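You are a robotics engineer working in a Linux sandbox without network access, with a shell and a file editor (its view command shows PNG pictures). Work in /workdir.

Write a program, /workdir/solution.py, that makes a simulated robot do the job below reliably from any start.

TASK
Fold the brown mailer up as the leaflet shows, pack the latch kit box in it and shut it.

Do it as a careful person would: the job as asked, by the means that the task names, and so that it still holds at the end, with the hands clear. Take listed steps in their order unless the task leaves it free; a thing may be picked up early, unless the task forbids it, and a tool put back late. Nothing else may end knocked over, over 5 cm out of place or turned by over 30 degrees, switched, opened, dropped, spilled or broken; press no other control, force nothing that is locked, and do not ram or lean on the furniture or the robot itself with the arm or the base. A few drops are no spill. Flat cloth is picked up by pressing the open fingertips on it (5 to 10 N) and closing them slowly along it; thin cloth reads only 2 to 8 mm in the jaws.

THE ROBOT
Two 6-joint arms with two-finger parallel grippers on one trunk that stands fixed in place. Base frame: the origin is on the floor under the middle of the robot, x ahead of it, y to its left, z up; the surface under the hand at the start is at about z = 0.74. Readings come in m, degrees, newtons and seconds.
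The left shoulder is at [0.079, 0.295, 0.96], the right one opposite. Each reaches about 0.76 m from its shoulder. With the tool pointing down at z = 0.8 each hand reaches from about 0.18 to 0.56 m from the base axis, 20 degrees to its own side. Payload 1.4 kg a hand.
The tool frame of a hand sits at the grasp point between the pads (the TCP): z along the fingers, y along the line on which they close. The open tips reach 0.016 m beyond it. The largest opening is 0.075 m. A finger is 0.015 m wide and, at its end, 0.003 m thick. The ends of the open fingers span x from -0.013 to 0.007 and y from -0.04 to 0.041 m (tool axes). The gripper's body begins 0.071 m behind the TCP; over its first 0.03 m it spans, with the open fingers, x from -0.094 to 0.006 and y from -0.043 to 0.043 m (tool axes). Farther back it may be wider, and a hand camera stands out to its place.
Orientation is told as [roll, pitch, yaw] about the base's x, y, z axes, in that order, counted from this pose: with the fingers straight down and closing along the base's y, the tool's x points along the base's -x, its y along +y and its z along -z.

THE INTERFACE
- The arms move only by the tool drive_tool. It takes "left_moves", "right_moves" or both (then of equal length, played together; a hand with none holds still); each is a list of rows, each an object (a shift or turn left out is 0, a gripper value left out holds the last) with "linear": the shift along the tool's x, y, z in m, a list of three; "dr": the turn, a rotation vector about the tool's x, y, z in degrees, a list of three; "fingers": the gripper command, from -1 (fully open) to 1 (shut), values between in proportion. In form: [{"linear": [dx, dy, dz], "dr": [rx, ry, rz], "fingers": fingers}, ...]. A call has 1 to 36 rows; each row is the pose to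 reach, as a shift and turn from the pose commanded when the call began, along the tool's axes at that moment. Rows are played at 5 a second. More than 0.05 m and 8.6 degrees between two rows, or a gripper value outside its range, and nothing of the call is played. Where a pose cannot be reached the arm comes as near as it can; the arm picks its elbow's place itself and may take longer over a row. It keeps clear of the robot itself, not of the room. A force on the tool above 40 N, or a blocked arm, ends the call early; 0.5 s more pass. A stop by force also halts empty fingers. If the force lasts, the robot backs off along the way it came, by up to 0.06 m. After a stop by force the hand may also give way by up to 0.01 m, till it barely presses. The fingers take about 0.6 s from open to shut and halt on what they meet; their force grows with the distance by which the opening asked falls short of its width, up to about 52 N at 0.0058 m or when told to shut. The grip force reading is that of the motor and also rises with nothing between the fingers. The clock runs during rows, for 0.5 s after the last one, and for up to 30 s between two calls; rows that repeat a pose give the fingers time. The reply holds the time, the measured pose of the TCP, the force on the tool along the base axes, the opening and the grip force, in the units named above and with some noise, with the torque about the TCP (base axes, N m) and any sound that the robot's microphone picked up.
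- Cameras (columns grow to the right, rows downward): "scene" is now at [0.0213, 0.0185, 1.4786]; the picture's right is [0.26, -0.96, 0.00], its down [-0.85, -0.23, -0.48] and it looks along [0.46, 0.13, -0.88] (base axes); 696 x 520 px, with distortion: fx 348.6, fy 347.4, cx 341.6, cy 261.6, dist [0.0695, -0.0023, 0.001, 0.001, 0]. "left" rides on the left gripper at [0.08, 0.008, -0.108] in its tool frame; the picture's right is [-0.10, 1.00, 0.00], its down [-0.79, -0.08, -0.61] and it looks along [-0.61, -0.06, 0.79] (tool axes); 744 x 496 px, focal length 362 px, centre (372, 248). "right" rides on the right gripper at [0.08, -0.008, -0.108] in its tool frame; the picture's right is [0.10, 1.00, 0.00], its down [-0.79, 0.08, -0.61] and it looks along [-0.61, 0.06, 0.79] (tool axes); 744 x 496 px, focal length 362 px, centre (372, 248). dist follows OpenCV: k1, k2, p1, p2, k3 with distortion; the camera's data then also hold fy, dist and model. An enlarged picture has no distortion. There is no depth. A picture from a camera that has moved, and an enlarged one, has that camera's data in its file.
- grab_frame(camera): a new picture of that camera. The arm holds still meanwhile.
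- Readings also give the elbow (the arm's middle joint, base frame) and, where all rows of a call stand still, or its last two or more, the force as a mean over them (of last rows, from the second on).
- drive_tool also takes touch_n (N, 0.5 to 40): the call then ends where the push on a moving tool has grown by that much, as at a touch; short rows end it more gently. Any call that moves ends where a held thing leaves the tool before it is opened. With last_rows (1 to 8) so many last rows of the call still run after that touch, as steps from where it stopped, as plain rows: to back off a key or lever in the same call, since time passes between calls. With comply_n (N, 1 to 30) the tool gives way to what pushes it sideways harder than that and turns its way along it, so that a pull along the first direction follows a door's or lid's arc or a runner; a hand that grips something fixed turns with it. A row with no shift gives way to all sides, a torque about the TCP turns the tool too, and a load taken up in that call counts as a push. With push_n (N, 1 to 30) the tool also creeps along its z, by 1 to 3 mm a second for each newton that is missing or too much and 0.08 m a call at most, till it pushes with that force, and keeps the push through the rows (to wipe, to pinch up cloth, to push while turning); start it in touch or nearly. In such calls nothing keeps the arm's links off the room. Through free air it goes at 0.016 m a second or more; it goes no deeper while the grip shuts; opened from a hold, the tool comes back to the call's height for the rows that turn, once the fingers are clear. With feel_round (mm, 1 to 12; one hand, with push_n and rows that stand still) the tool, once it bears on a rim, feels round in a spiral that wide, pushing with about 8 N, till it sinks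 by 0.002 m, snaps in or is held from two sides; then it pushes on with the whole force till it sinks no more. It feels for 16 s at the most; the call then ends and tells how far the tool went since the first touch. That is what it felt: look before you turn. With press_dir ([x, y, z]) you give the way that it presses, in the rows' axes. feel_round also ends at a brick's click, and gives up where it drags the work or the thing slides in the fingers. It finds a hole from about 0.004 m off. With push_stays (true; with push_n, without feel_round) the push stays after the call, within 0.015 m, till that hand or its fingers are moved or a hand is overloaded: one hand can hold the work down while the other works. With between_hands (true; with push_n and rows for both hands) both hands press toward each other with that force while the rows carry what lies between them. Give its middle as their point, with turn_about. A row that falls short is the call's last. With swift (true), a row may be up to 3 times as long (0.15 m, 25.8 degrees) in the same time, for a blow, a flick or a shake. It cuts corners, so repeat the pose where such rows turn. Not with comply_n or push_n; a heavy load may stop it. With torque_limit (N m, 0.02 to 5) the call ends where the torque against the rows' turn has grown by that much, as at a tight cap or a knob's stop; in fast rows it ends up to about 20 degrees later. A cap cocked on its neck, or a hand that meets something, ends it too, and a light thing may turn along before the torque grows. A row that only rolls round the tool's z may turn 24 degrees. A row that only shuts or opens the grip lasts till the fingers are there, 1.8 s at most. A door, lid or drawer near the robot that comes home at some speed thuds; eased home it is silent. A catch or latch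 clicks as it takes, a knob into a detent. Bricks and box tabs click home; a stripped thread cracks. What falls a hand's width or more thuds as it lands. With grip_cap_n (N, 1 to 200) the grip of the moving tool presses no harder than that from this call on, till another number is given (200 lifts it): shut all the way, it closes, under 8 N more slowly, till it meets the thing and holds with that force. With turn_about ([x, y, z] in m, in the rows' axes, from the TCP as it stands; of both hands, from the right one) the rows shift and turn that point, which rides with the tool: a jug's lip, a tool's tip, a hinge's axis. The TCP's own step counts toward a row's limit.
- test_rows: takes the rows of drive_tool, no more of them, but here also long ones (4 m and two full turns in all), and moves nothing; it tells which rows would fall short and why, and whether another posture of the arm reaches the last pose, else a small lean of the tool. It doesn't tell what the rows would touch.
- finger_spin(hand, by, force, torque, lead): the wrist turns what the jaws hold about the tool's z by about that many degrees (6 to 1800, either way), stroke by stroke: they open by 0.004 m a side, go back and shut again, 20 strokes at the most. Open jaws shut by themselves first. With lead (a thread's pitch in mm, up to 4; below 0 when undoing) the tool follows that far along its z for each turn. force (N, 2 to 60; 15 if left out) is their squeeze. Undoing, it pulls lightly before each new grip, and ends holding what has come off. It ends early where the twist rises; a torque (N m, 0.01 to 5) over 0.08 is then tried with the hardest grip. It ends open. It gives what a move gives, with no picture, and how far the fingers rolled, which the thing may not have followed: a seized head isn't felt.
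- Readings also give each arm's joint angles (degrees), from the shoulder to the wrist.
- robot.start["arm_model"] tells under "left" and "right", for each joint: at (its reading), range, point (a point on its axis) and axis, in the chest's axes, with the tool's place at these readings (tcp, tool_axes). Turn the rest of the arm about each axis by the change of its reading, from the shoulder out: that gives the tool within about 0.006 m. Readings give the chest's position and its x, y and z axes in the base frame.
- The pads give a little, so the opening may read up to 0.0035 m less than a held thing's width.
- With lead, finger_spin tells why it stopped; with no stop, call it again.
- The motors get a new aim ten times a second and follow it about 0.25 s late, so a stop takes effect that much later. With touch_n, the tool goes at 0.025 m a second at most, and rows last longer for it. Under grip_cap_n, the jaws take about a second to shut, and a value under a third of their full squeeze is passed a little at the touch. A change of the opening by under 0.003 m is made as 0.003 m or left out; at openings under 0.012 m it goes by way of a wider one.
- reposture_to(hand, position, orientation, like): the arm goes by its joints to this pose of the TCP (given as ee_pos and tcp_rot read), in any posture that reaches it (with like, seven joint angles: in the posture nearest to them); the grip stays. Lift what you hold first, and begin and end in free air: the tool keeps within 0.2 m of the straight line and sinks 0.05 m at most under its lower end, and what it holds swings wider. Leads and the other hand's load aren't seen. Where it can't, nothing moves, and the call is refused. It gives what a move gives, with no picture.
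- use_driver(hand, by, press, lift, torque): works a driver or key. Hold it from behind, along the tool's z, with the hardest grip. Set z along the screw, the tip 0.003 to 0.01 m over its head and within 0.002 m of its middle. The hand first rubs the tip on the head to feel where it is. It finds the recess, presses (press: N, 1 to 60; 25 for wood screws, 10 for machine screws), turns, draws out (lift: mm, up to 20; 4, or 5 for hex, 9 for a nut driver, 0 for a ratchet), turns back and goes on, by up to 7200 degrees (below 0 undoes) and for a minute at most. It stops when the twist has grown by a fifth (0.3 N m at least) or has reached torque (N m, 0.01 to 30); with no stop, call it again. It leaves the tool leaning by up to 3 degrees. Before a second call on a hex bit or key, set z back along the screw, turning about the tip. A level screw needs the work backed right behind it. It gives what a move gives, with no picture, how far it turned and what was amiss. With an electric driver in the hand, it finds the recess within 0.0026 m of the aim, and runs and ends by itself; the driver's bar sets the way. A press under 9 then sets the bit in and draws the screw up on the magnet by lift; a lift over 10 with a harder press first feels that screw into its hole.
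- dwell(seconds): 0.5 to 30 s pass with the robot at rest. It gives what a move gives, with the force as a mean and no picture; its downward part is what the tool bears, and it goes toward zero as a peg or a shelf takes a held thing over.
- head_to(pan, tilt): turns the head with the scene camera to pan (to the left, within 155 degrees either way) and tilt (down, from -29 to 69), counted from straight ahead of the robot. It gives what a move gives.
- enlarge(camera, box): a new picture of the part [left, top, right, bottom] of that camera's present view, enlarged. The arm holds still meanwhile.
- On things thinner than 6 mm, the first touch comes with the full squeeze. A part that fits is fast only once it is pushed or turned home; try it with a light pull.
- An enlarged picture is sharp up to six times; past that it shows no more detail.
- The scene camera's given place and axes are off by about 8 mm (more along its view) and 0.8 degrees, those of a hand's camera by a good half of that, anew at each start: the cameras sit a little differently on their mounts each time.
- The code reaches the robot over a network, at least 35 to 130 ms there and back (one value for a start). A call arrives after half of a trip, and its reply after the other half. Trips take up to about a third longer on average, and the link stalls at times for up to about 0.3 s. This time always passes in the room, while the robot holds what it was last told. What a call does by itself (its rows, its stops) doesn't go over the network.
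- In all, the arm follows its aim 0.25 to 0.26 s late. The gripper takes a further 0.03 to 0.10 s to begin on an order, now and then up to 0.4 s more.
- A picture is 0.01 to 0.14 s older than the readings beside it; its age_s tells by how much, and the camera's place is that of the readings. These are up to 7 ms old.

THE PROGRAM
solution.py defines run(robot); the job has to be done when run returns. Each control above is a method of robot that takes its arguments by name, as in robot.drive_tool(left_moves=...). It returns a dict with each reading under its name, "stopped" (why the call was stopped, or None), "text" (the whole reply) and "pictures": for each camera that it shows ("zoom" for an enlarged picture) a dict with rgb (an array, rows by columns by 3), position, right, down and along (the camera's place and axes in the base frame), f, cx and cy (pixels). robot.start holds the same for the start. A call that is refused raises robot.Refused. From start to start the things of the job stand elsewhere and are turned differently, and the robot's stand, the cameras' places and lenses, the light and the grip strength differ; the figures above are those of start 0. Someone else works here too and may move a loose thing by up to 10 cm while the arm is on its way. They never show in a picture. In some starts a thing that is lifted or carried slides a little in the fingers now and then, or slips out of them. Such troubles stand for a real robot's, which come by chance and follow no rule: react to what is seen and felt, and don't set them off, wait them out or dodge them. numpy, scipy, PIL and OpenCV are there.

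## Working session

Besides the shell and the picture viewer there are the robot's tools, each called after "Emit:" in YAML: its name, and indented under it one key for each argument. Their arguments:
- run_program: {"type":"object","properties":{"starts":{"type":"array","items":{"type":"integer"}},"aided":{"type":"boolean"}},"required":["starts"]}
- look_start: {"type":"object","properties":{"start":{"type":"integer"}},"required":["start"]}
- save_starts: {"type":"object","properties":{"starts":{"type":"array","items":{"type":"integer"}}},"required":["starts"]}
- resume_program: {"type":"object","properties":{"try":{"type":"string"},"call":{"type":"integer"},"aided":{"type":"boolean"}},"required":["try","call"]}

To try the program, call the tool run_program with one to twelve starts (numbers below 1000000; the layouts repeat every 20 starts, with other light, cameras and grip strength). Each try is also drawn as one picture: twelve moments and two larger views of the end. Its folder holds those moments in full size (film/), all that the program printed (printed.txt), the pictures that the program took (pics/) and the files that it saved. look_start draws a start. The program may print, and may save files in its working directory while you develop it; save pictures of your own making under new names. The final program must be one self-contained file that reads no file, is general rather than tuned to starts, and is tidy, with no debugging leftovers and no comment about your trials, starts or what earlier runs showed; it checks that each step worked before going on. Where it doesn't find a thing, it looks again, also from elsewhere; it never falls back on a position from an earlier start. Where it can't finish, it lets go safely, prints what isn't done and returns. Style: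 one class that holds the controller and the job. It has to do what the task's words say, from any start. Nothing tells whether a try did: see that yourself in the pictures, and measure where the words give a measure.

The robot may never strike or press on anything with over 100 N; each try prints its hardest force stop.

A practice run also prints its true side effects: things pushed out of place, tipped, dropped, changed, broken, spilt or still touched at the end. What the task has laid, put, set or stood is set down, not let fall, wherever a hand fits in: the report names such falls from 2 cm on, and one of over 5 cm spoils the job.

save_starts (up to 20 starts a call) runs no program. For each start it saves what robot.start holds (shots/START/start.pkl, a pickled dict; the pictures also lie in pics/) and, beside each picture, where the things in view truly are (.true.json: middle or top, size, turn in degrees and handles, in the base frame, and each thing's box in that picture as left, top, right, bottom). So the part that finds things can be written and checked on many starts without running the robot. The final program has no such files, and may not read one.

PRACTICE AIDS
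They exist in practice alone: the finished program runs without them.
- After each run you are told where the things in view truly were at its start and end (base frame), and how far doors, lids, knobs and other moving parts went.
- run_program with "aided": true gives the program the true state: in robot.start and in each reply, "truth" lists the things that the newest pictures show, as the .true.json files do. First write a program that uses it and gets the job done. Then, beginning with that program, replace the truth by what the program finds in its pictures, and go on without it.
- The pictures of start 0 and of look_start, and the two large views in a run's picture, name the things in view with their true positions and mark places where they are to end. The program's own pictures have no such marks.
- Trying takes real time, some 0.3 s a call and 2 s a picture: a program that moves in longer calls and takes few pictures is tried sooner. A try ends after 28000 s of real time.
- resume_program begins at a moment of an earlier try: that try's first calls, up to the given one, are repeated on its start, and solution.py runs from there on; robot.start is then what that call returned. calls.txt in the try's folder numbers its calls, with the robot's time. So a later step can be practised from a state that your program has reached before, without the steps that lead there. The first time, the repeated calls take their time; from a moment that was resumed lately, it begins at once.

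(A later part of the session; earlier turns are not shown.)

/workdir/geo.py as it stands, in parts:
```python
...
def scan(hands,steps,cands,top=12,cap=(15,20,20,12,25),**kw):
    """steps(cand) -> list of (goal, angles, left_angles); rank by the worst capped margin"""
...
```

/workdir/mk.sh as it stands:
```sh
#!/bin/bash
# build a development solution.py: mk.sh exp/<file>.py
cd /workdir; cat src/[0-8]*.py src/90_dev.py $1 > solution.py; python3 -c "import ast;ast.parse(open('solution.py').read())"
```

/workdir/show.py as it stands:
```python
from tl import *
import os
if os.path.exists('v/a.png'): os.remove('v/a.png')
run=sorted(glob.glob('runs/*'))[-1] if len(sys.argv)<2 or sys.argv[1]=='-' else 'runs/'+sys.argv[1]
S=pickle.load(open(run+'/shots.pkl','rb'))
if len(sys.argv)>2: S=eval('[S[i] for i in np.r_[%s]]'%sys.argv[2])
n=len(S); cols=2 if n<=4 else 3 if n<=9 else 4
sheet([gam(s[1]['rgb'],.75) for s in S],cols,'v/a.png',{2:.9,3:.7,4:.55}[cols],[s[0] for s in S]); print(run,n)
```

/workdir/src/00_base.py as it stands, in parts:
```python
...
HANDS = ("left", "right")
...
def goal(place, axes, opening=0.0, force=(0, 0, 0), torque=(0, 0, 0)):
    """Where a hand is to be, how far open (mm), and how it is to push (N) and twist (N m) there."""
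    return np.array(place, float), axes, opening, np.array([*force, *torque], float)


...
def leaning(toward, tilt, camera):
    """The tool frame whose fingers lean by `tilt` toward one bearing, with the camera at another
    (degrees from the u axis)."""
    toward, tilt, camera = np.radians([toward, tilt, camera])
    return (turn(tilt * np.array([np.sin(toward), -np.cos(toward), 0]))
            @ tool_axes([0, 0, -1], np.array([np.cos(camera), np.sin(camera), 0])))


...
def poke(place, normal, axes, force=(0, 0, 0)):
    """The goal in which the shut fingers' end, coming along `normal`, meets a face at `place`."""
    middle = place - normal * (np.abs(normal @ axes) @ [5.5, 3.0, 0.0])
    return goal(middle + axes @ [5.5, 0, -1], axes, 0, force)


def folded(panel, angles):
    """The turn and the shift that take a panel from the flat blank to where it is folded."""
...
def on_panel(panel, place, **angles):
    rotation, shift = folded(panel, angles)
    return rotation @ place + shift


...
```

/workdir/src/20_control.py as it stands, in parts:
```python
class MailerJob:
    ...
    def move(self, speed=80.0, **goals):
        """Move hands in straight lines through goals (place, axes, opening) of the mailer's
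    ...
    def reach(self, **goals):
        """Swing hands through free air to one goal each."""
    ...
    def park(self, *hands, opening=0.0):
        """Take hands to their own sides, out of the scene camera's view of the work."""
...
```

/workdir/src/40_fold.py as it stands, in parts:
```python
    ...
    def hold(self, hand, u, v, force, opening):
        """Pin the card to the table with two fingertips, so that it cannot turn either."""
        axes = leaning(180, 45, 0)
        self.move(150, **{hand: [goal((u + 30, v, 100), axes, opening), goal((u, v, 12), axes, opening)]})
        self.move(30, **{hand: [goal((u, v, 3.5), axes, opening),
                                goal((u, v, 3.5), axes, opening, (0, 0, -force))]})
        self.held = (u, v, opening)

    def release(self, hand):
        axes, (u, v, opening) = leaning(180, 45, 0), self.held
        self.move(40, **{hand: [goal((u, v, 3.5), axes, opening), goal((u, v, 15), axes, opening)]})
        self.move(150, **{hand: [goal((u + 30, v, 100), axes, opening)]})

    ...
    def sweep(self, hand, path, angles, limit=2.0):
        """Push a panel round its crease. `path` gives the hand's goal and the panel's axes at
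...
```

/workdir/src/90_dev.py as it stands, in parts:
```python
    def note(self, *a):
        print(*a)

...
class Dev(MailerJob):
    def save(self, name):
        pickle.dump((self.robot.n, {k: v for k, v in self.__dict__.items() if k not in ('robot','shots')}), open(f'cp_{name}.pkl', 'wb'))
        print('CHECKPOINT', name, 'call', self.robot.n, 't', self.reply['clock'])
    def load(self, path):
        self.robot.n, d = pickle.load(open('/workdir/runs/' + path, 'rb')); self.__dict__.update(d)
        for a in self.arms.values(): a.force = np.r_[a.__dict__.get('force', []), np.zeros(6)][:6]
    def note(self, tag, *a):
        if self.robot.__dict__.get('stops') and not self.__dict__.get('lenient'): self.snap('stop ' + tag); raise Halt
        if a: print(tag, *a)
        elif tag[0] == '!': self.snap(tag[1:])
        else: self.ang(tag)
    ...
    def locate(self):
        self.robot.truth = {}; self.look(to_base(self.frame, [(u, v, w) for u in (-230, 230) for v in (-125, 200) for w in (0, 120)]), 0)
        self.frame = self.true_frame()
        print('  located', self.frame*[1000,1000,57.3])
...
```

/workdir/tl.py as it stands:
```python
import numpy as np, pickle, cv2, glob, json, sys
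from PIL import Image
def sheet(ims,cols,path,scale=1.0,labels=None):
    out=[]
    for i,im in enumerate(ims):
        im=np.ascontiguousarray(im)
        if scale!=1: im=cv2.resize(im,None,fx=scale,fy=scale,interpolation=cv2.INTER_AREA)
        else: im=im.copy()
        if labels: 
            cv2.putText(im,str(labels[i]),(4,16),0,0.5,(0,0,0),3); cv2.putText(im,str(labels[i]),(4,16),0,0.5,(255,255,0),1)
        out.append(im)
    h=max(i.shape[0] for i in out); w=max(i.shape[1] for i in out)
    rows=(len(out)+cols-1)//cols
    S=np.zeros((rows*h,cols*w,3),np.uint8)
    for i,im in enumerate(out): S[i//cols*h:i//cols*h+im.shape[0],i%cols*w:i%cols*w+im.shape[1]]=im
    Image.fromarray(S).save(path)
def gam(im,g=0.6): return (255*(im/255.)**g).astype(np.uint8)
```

View /workdir/v/a.png

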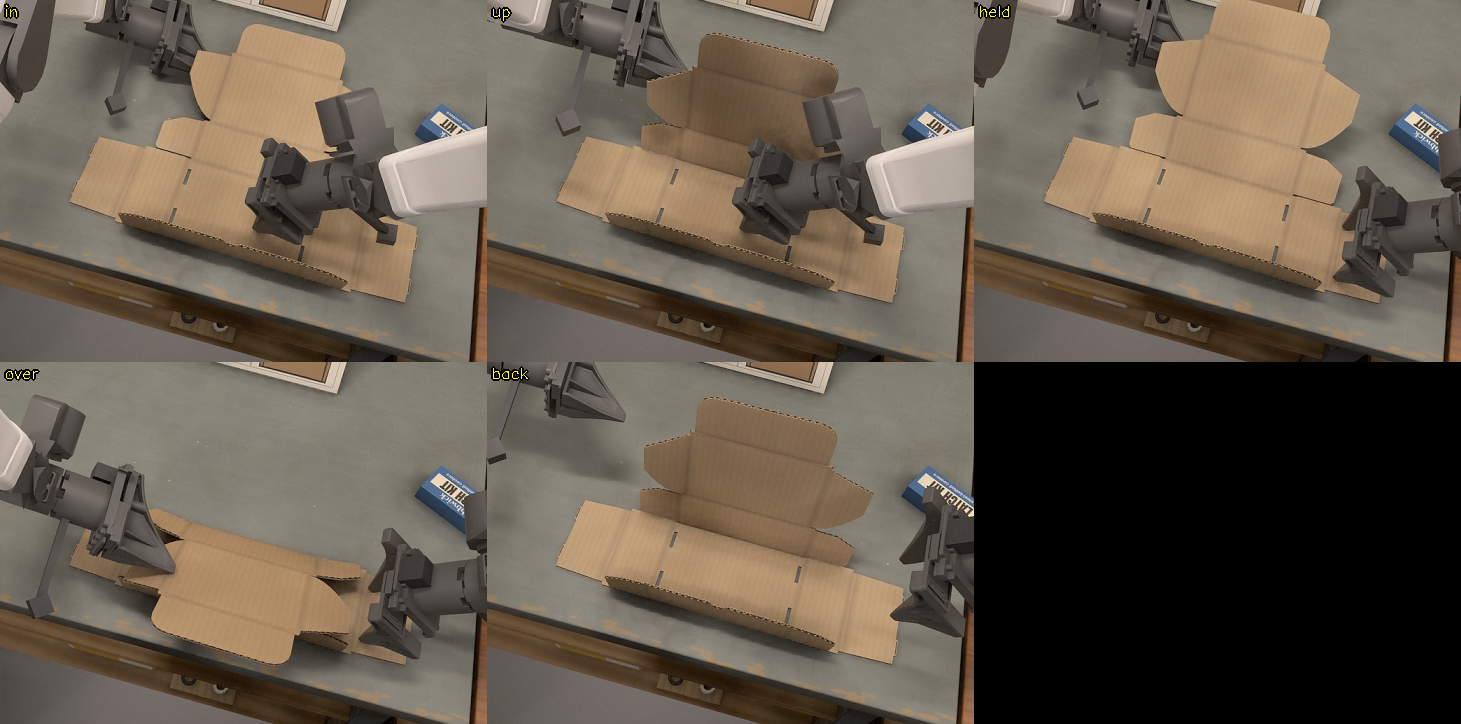

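```bash
cd /workdir
mkdir -p old; cp src/40_fold.py old/40_fold_044.py
cat > o.py <<'E'
from geo import *
def mk(ear,e,c,h=18,s=42):
    sg=1 if ear=='back_ear' else -1; wall=ear[:-4]
    A={'front':82,'back':81,'wing':21,'back_ear':0,'front_ear':0}
    if ear=='front_ear': A['back_ear']=82
    A[ear]=e; A[wall]+=7*np.cos(np.radians(e))
    n=folded(ear,A)[0][:,2]
    return poke(on_panel(ear,(90+s,sg*(59+h),0),**A),n,O(*c)),A
import sys
for ear in ('back_ear','front_ear'):
  for e in (0,35,70,105,142):
    print(ear,e,end=': ')
    def steps(c):
        g,A=mk(ear,e,c); return [(g,A,{'front_ear':0,'back_ear':0})]
    scan(HANDS,steps,list(itertools.product(range(120,241,20),(20,35,50,60),range(-210,31,30))),top=7,cap=(12,12,15,10,25))
E
time OMP_NUM_THREADS=1 python3 o.py
```

```text
back_ear 0: 68 of 252  margins: joint table robot card hands
(200, 50, -90) [20. 27. 30. 11. 40.] finger/Rback_ear
(200, 50, -30) [24. 40. 30. 10. 40.] finger/Rback_ear
(200, 60, -30) [12. 16. 30. 13. 40.] finger/Rback_ear
(220, 35, -120) [13. 38. 30. 11. 40.] finger/Rback_ear
(240, 20, -90) [13. 73. 30. 10. 40.] finger/Rback_ear
(220, 35, -180) [21. 40. 30. 10. 40.] finger/Rback_ear
(220, 35, -150) [17. 40. 30. 10. 40.] finger/Rback_ear
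back_ear 35: 78 of 252  margins: joint table robot card hands
(180, 50, -120) [38. 18. 30. 13. 40.] finger/Rback_ear
(180, 50, -90) [38. 48. 30. 12. 40.] finger/Rback_ear
(180, 50, -60) [38. 49. 30. 11. 40.] finger/Rback_ear
(180, 60, -90) [28. 32. 30. 14. 40.] finger/Rback_ear
(180, 60, -60) [28. 25. 30. 14. 40.] finger/Rback_ear
(200, 35, -150) [41. 39. 30. 11. 40.] finger/Rback_ear
(200, 35, -120) [39. 41. 30. 13. 40.] finger/Rback_ear
back_ear 70: 73 of 252  margins: joint table robot card hands
(160, 50, -150) [35. 12. 30. 14. 40.] finger/Rback_ear
(160, 50, -120) [42. 40. 30. 12. 40.] finger/Rback_ear
(160, 50, -90) [44. 51. 30. 11. 40.] finger/Rback_ear
(160, 60, -120) [33. 22. 30. 15. 40.] finger/Rback_ear
(160, 60, -90) [34. 35. 30. 14. 40.] finger/Rback_ear
(180, 50, -120) [38. 20. 30. 16. 40.] finger/Rback_ear
(180, 50, -90) [38. 51. 30. 14. 40.] body/Rwing
back_ear 105: 59 of 252  margins: joint table robot card hands
(140, 50, -150) [26. 32. 30. 13. 40.] finger/Rback_ear
(140, 50, -120) [28. 54. 30. 12. 40.] finger/Rback_ear
(140, 60, -120) [21. 37. 30. 15. 40.] finger/Rback_ear
(140, 60, -90) [24. 20. 30. 15. 40.] finger/Rback_ear
(160, 50, -150) [29. 16. 30. 15. 40.] finger/Rback_ear
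(160, 50, 0) [32. 35. 30. 10. 40.] finger/Rback_ear
(160, 50, 30) [27. 57. 30. 11. 40.] finger/Rback_ear
back_ear 142: 42 of 252  margins: joint table robot card hands
(120, 35, 30) [36. 77. 30. 11. 40.] finger/Lback_ear
(120, 50, -120) [26. 54. 30. 15. 40.] finger/Rback_ear
(120, 50, -90) [28. 33. 30. 13. 40.] finger/Lback_ear
(120, 50, -30) [29. 39. 30. 11. 40.] camera/Rfront_ear
(140, 35, 30) [35. 78. 30. 10. 40.] finger/Lback_ear
(140, 50, -150) [24. 31. 30. 16. 40.] finger/Rback_ear
(140, 50, -30) [31. 31. 30. 12. 40.] finger/Rback_ear
front_ear 0: 35 of 252  margins: joint table robot card hands
(240, 50, -180) [16. 15. 30. 10. 40.] finger/Rfront_ear
(240, 50, -120) [13.  8. 30.  7. 40.] finger/Rfront_ear
(180, 60, -90) [28. 29. 30.  5. 40.] finger/Rfront_ear
(140, 50, -150) [ 7. 22.  9.  6. 40.] finger/Rfront_ear
(220, 50, 0) [28. 32. 30.  5. 40.] finger/Rfront_ear
(240, 35, -180) [16. 46. 30.  5. 40.] finger/Rfront_ear
(200, 60, -60) [29. 29. 30.  5. 40.] finger/Rfront_ear
front_ear 35: 84 of 252  margins: joint table robot card hands
(140, 50, -150) [12. 24. 29. 10. 40.] finger/Rfront_ear
(160, 60, -120) [25. 17. 18. 13. 40.] finger/Rfront_ear
(160, 60, -90) [24. 30. 20. 10. 40.] finger/Rfront_ear
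(180, 60, -90) [28. 30. 30. 11. 40.] finger/Rfront_ear
(160, 50, -120) [27. 35. 27.  9. 40.] finger/Rfront_ear
(200, 60, -60) [29. 31. 30.  9. 40.] finger/Rfront_ear
(180, 60, -60) [28. 23. 30.  8. 40.] finger/Rfront_ear
front_ear 70: 89 of 252  margins: joint table robot card hands
(140, 50, -150) [15. 27. 30. 11. 40.] finger/Rfront_ear
(140, 50, -120) [17. 49. 15. 11. 40.] finger/Rfront_ear
(160, 50, -120) [32. 39. 30. 13. 40.] finger/Rfront_ear
(160, 50, -90) [32. 50. 30. 12. 40.] finger/Rfront_ear
(160, 60, -120) [29. 20. 30. 16. 40.] finger/Rfront_ear
(160, 60, -90) [29. 33. 30. 15. 40.] finger/Rfront_ear
(180, 50, -120) [38. 19. 30. 12. 40.] finger/Rfront_ear
front_ear 105: 64 of 252  margins: joint table robot card hands
(160, 35, -150) [29. 48. 30. 10. 40.] finger/Rfront_ear
(160, 50, -150) [27. 14. 30. 15. 40.] finger/Rfront_ear
(160, 50, -120) [32. 42. 30. 14. 40.] finger/Rfront_ear
(160, 50, -90) [32. 54. 30. 12. 40.] body/Rwing
(160, 50, -60) [30. 37. 30. 11. 40.] body/Rwing
(160, 60, -120) [29. 24. 30. 17. 40.] finger/Rfront_ear
(160, 60, -90) [29. 37. 30. 16. 40.] finger/Rfront_ear
front_ear 142: 52 of 252  margins: joint table robot card hands
(160, 50, -120) [29. 42. 30. 11. 40.] finger/Rfront_ear
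(160, 60, -120) [26. 24. 26. 11. 40.] finger/Rfront_ear
(160, 60, -90) [26. 37. 28. 10. 40.] finger/Rfront_ear
(180, 35, -30) [48. 71. 30. 11. 40.] l4/Rtuck
(180, 50, -30) [41. 32. 30. 15. 40.] finger/Rfront_ear
(180, 50, 0) [36. 30. 30. 12. 40.] finger/Rfront_ear
(200, 35, 30) [26. 71. 30. 10. 40.] finger/Rfront_ear
real	0m6.908s
user	0m12.815s
sys	0m0.243s
```

```bash
cd /workdir; python3 - <<'E'
s=open('o.py').read()
s=s[:s.index("import sys")]+'''
for ear,S,E in (('back_ear',((190,205),(52,60),(-110,-90,-60,-30)),((125,140,155),(45,55),(-140,-110,-90,-30,0))),('front_ear',((150,165,180),(55,62),(-120,-100,-80)),((160,175,190),(50,60),(-120,-95,-30,0)))):
    def steps(c):
        out=[]
        for e in (0,142,35,70,105,125):
            g,A=mk(ear,e,np.array(c[0])+(np.array(c[1])-c[0])*e/142); out.append((g,A,{'front_ear':0,'back_ear':0}))
        return out
    scan(HANDS,steps,list(itertools.product(itertools.product(*S),itertools.product(*E))),top=8,cap=(12,12,15,10,25))
'''
open('o.py','w').write(s)
E
time OMP_NUM_THREADS=1 python3 o.py
```

```text
102 of 480  margins: joint table robot card hands
((205, 52, -30), (140, 55, -140)) [14. 33. 30. 11. 40.] body/Rwing
((190, 52, -110), (125, 55, -110)) [25. 13. 30. 10. 40.] finger/Rback_ear
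((190, 52, -110), (140, 55, -140)) [29. 13. 30. 10. 40.] finger/Rback_ear
((190, 60, -60), (125, 55, -110)) [25. 33. 30. 10. 40.] finger/Rback_ear
((190, 60, -60), (140, 55, -140)) [28. 33. 30. 10. 40.] finger/Rback_ear
((190, 60, -90), (125, 55, -110)) [24. 19. 30. 10. 40.] finger/Rback_ear
((190, 60, -90), (140, 55, -140)) [28. 19. 30. 10. 40.] finger/Rback_ear
((190, 52, -110), (155, 55, -140)) [33. 13. 30. 10. 40.] body/Rwing
87 of 432  margins: joint table robot card hands
((180, 62, -100), (160, 50, -120)) [26. 12. 29.  6. 40.] finger/Rfront_ear
((180, 62, -100), (160, 50, -95)) [26. 12. 29.  6. 40.] finger/Rfront_ear
((180, 62, -100), (160, 60, -120)) [26. 12. 26.  6. 40.] finger/Rfront_ear
((180, 62, -100), (160, 60, -95)) [26. 12. 27.  6. 40.] finger/Rfront_ear
((180, 62, -100), (175, 50, 0)) [26. 12. 29.  6. 40.] finger/Rfront_ear
((180, 62, -80), (160, 50, -120)) [26. 25. 30.  6. 40.] finger/Rfront_ear
((180, 62, -80), (160, 50, -95)) [26. 25. 30.  6. 40.] finger/Rfront_ear
((180, 62, -80), (160, 60, -120)) [26. 24. 26.  6. 40.] finger/Rfront_ear
real	0m9.354s
user	0m17.985s
sys	0m0.135s
```

```bash
cd /workdir; cat >> src/40_fold.py <<'E'

    def fold_ear(self, hand, wall):
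        ear = wall + "_ear"
        v, first, last = {"back": (77, (190, 58, -80), (135, 55, -120)),
                          "front": (-77, (175, 62, -90), (160, 55, -110))}[wall]

        def at(angle, push=1.0):
            angles = {wall: 82 + 6 * push * np.cos(np.radians(angle)), ear: angle}
            face = folded(ear, angles)[0]
            axes = leaning(*(np.array(first) + np.subtract(last, first) * max(angle, 0) / 142))
            place = on_panel(ear, (130, v, 0), **angles)
            return poke(place, face[:, 2], axes, 1.5 * push * face[:, 2]), face

        place, axes = at(-12, 0)[0][:2]
        self.move(150, **{hand: [goal(place + [60, 0, 50], axes), goal(place + [25, 0, 5], axes)]})
        self.move(**{hand: [goal(place, axes)]})
        self.sweep(hand, at, [-12, 15, 45, 75, 100, 120, 135, 144], 1.5)
        self.reply = self.robot.dwell(seconds=15)
        self.note("!" + ear)
        self.move(80, **{hand: [at(b, max(b - 80, 0) / 60)[0] for b in range(130, 59, -10)]})
        place, axes = at(60, 0)[0][:2]
        self.move(150, **{hand: [goal(place + [45, 0, 30], axes)]})

    def fold_ears(self, hand, other):
        self.reach(**{other: goal((195, 0, 100), leaning(180, 45, 0), 70),
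                      hand: goal((200, 60, 90), leaning(190, 58, -80))})
        self.hold(other, 165, 0, 20, 70)
        for wall in "back", "front":
            self.fold_ear(hand, wall)
        self.release(other)
        self.note("!ears")
E
cat > exp/e1.py <<'E'
def experiment(j):
    j.load('044_start0/cp_back.pkl')
    j.fold_ears('right','left')
    j.locate()
    j.fold_ears('left','right')
    j.park(*HANDS); j.locate()
    j.save('ears')
E
./mk.sh exp/e1.py
```

```text
(no output)
```

Emit:
resume_program:
  try: "044_start0"
  call: 197
  aided: true

```text
start 0: the program ran to its end; ended at 475 s after 67 calls; force stops 0; side effects: none; picture: runs/045_start0/film.png
truly, at the start (base frame, m): brown mailer middle [0.375, 0.164, 0.741], turned -127.0 degrees; latch kit box middle [0.454, -0.119, 0.754], turned -2.0 degrees; brown mailer inside top [0.379, 0.162, 0.743], turned -127.0 degrees; brown mailer front wall middle [0.303, 0.218, 0.741], turned to 0.0 degrees (shut 90.0, open 0.0); brown mailer left front ear middle [0.373, 0.311, 0.741], turned to -0.0 degrees (shut 90.0, open 0.0); brown mailer left outer wall middle [0.45, 0.264, 0.741], turned to -0.0 degrees (shut 90.0, open 0.0); brown mailer right front ear middle [0.234, 0.124, 0.741], turned to -0.0 degrees (shut 90.0, open 0.0); brown mailer right outer wall middle [0.301, 0.064, 0.741], turned to -0.0 degrees (shut 90.0, open 0.0); brown mailer back wall middle [0.448, 0.11, 0.741], turned to -0.0 degrees (shut 90.0, open 0.0); brown mailer left wall top middle [0.471, 0.292, 0.741], turned to 0.0 degrees (shut 90.0, open 0.0); brown mailer left back ear middle [0.516, 0.204, 0.741], turned to 0.0 degrees (shut 90.0, open 0.0); brown mailer right wall top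 middle [0.28, 0.036, 0.741], turned to 0.0 degrees (shut 90.0, open 0.0); brown mailer left inner wall middle [0.491, 0.32, 0.741], turned to 0.0 degrees (shut 90.0, open 0.0); brown mailer right back ear middle [0.378, 0.018, 0.741], turned to 0.0 degrees (shut 90.0, open 0.0); brown mailer right inner wall middle [0.259, 0.008, 0.741], turned to 0.0 degrees (shut 90.0, open 0.0); brown mailer lid middle [0.519, 0.057, 0.741], turned to -0.0 degrees (shut 90.0, open 0.0)
truly, at the end (base frame, m): brown mailer middle [0.363, 0.031, 0.742], turned -91.0 degrees; latch kit box middle [0.551, -0.234, 0.754], turned 60.0 degrees; brown mailer inside top [0.367, 0.031, 0.743], turned -91.0 degrees; brown mailer left inner wall middle [0.368, 0.225, 0.742], turned to 0.7 degrees (shut 90.0, open 0.0); brown mailer left wall top middle [0.367, 0.191, 0.742], turned to -0.7 degrees (shut 90.0, open 0.0); brown mailer left front ear middle [0.324, 0.123, 0.778], turned to 86.9 degrees (shut 90.0, open 0.0); brown mailer right inner wall middle [0.359, -0.163, 0.742], turned to 0.8 degrees (shut 90.0, open 0.0); brown mailer left outer wall middle [0.366, 0.156, 0.742], turned to 0.1 degrees (shut 90.0, open 0.0); brown mailer left lid wing middle [0.455, 0.133, 0.859], turned to 20.6 degrees (shut 90.0, open 0.0); brown mailer left back ear middle [0.41, 0.125, 0.778], turned to 79.6 degrees (shut 90.0, open 0.0); brown mailer right wall top middle [0.36, -0.129, 0.742], turned to -0.8 degrees (shut 90.0, open 0.0); brown mailer right front ear middle [0.293, -0.083, 0.77], turned to -0.7 degrees (shut 90.0, open 0.0); ice chest middle [0.517, -0.73, 0.828], turned -90.0 degrees; brown mailer right outer wall middle [0.361, -0.094, 0.742], turned to 0.0 degrees (shut 90.0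, open 0.0); brown mailer right lid wing middle [0.458, -0.076, 0.856], turned to 0.1 degrees (shut 90.0, open 0.0)
truly, parts that move: brown mailer front wall turns from 90 (shut) to 0 (open) degrees: 0 at the start, 0 to 84.1 on the way, 74.1 at the end; brown mailer left front ear turns from 90 (shut) to 0 (open) degrees: -0 at the start, -0.8 to 145.5 on the way, 86.9 at the end; brown mailer left outer wall turns from 90 (shut) to 0 (open) degrees: -0 at the start, -0.4 to 0.8 on the way, 0.1 at the end; brown mailer right front ear turns from 90 (shut) to 0 (open) degrees: -0 at the start, -0.8 to -0 on the way, -0.7 at the end; brown mailer right outer wall turns from 90 (shut) to 0 (open) degrees: -0 at the start, -0.2 to 2.3 on the way, 0 at the end; brown mailer back wall turns from 90 (shut) to 0 (open) degrees: -0 at the start, -0.1 to 109.3 on the way, 71.1 at the end; brown mailer left wall top turns from 90 (shut) to 0 (open) degrees: 0 at the start, -0.9 to 0.3 on the way, -0.7 at the end; brown mailer left back ear turns from 90 (shut) to 0 (open) degrees: 0 at the start, -7.6 to 134.4 on the way, 79.6 at the end
meet the robot's body; short by 0.012 m and 2.0 degrees)
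[120 [90.  46.5 80.5]] B=67 F=82 eRB=85 wL=21 | 0 0 y0.2 |
   call 221 right hand out of reach, approached as far as the arm can : row 1 (row 1: the arm would meet the robot's body; short by 0.012 m and 2.0 degrees)
[135 [109.8  46.4  65.3]] B=67 F=82 eRB=85 wL=21 | 0 0 y0.2 |
   call 222 right hand out of reach, approached as far as the arm can : row 1 (row 1: the arm would meet the robot's body; short by 0.011 m and 1.0 degrees)
[144 [119.9  46.4  54.2]] B=67 F=82 eRB=85 wL=21 | 0 0 y0.2 |
[front_ear] B=67 F=82 eRB=85 wL=21 | 0 0 y0.2 |
   call 225 right hand out of reach, approached as far as the arm can : row 1 (row 1: the arm would meet the robot's body; short by 0.017 m and 3.0 degrees)
[ears] F=82 eRB=85 wL=21 | 1 0 y0.2 | l:194 -0 101 F(-0 -1 -0) r:160 -32 58 F(1 -1 0)
  located [362.1  37.3 -91.6]
[15 [ 0.4  1.7 -3.1]] B=74 F=82 eLB=23 eRB=85 wL=21 | 0 -0 y0.1 | l:131 48 18 F(1 4 -1) r:168 -6 -0 F(2 -1 20)
[45 [-0.3  0.3 -0.3]] B=75 F=82 eLB=47 eRB=85 wL=21 | -0 -0 y0.0 | l:124 31 21 F(-1 2 0)
[75 [-2.7  1.  -1.3]] B=75 F=82 eLB=75 eRB=85 wL=21 | -0 -0 y0.1 | l:105 16 23 F(2 1 -1)
[100 [ 1.2 -0.2  1.5]] B=75 F=82 eLB=95 eRB=85 wL=21 | -0 -0 y0.1 | l:88 18 25 F(1 -1 -1)
[120 [ 1.8 -1.5 -0.1]] B=75 F=82 eLB=116 eRB=85 wL=21 | -0 -0 y0.1 | l:71 24 27 F(1 -1 -1)
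[135 [0.4 0.  1.6]] B=74 F=82 eLB=127 eRB=85 wL=21 | -0 -0 y0.1 | l:63 27 25 F(0 -1 -0)
[144 [ 1.5 -1.1  1.6]] B=71 F=82 eLB=134 eRB=85 wL=21 | -0 -0 y0.1 | l:59 32 25 F(0 0 -0)
[back_ear] B=71 F=82 eLB=134 eRB=85 wL=21 | -0 -0 y0.1 |
[15 [-1.1  0.7 -3.9]] B=71 F=83 eLB=80 eLF=24 eRB=85 wL=21 | -0 -0 y0.1 | l:131 -58 21 F(1 -2 -1)
[45 [ 2.6 -0.1  2.6]] B=71 F=84 eLB=80 eLF=40 eRB=85 wL=21 | -0 -0 y0.1 | l:123 -45 21 F(1 0 -0)
[75 [0.4 0.3 1.1]] B=71 F=84 eLB=80 eLF=70 eRB=85 wL=21 | -0 -0 y0.1 | l:104 -30 24 F(1 1 -2)
[100 [1.6 1.1 0.9]] B=71 F=82 eLB=80 eLF=94 eRB=85 wL=21 | -0 -0 y0.1 | l:89 -29 27 F(2 2 -2)
[120 [ 2.   0.7 -0.6]] B=71 F=77 eLB=80 eLF=119 eRB=85 wL=21 | -0 -0 y0.1 | l:75 -33 27 F(2 2 0)
[135 [ 2.   0.1 -1.2]] B=71 F=75 eLB=80 eLF=136 eRB=85 wL=21 | -0 -0 y0.1 | l:66 -38 26 F(1 2 -1) r:168 -5 -0 F(-0 2 20)
[144 [ 1.4  0.6 -0.9]] B=71 F=74 eLB=80 eLF=145 eRB=85 wL=21 | -0 -0 y0.0 | l:61 -42 26 F(1 2 0)
[front_ear] B=71 F=74 eLB=80 eLF=146 eRB=85 | -0 -0 y0.1 |
[ears] F=74 eLB=80 eLF=87 eRB=85 wL=21 | 0 -0 y0.1 | l:162 -34 53 F(-0 -0 0) r:197 -1 105 F(0 1 -0)
  located [361.6  37.2 -91.5]
CHECKPOINT ears call 264 t 475.2
```

```bash
cd /workdir; python3 show.py
```

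```text
runs/045_start0 6
```

View /workdir/v/a.png

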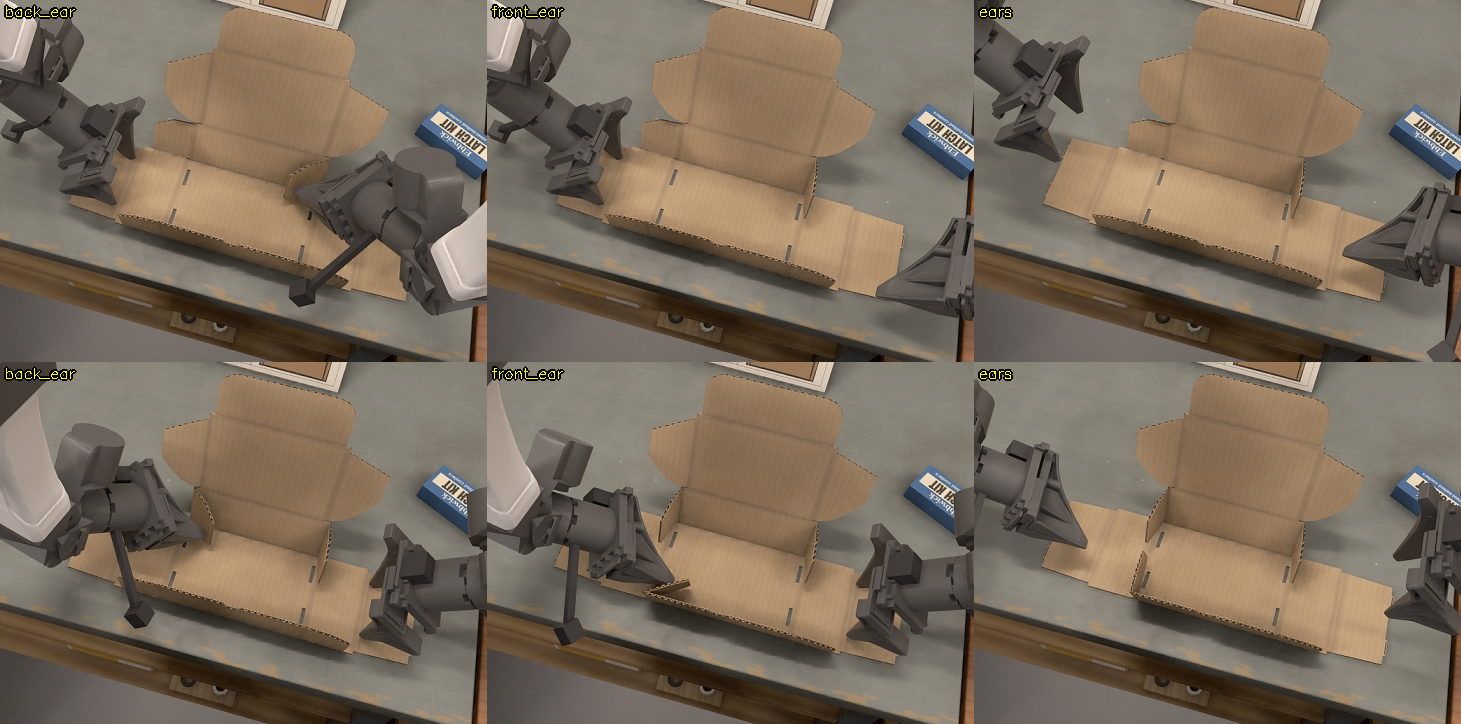

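```bash
cd /workdir; ls; ls src exp; wc -l src/*.py
```

```text
exp
geo.py
mk.sh
o.py
o2.py
old
ov.py
pics
runs
shots
show.py
solution.py
src
start0
tl.py
v
exp:
cal.py
d1.py
d2.py
e1.py
e2.py
e3.py
k1.py
k2.py
p1.py
p2.py
prep.py
s1.py
s2.py
s3.py
s4.py
s5.py
s6.py
s7.py
t1.py

src:
00_base.py
05_kit.py
20_control.py
30_prepare.py
40_fold.py
90_dev.py
  384 src/00_base.py
   27 src/05_kit.py
  212 src/20_control.py
   57 src/30_prepare.py
  151 src/40_fold.py
   76 src/90_dev.py
  907 total
```

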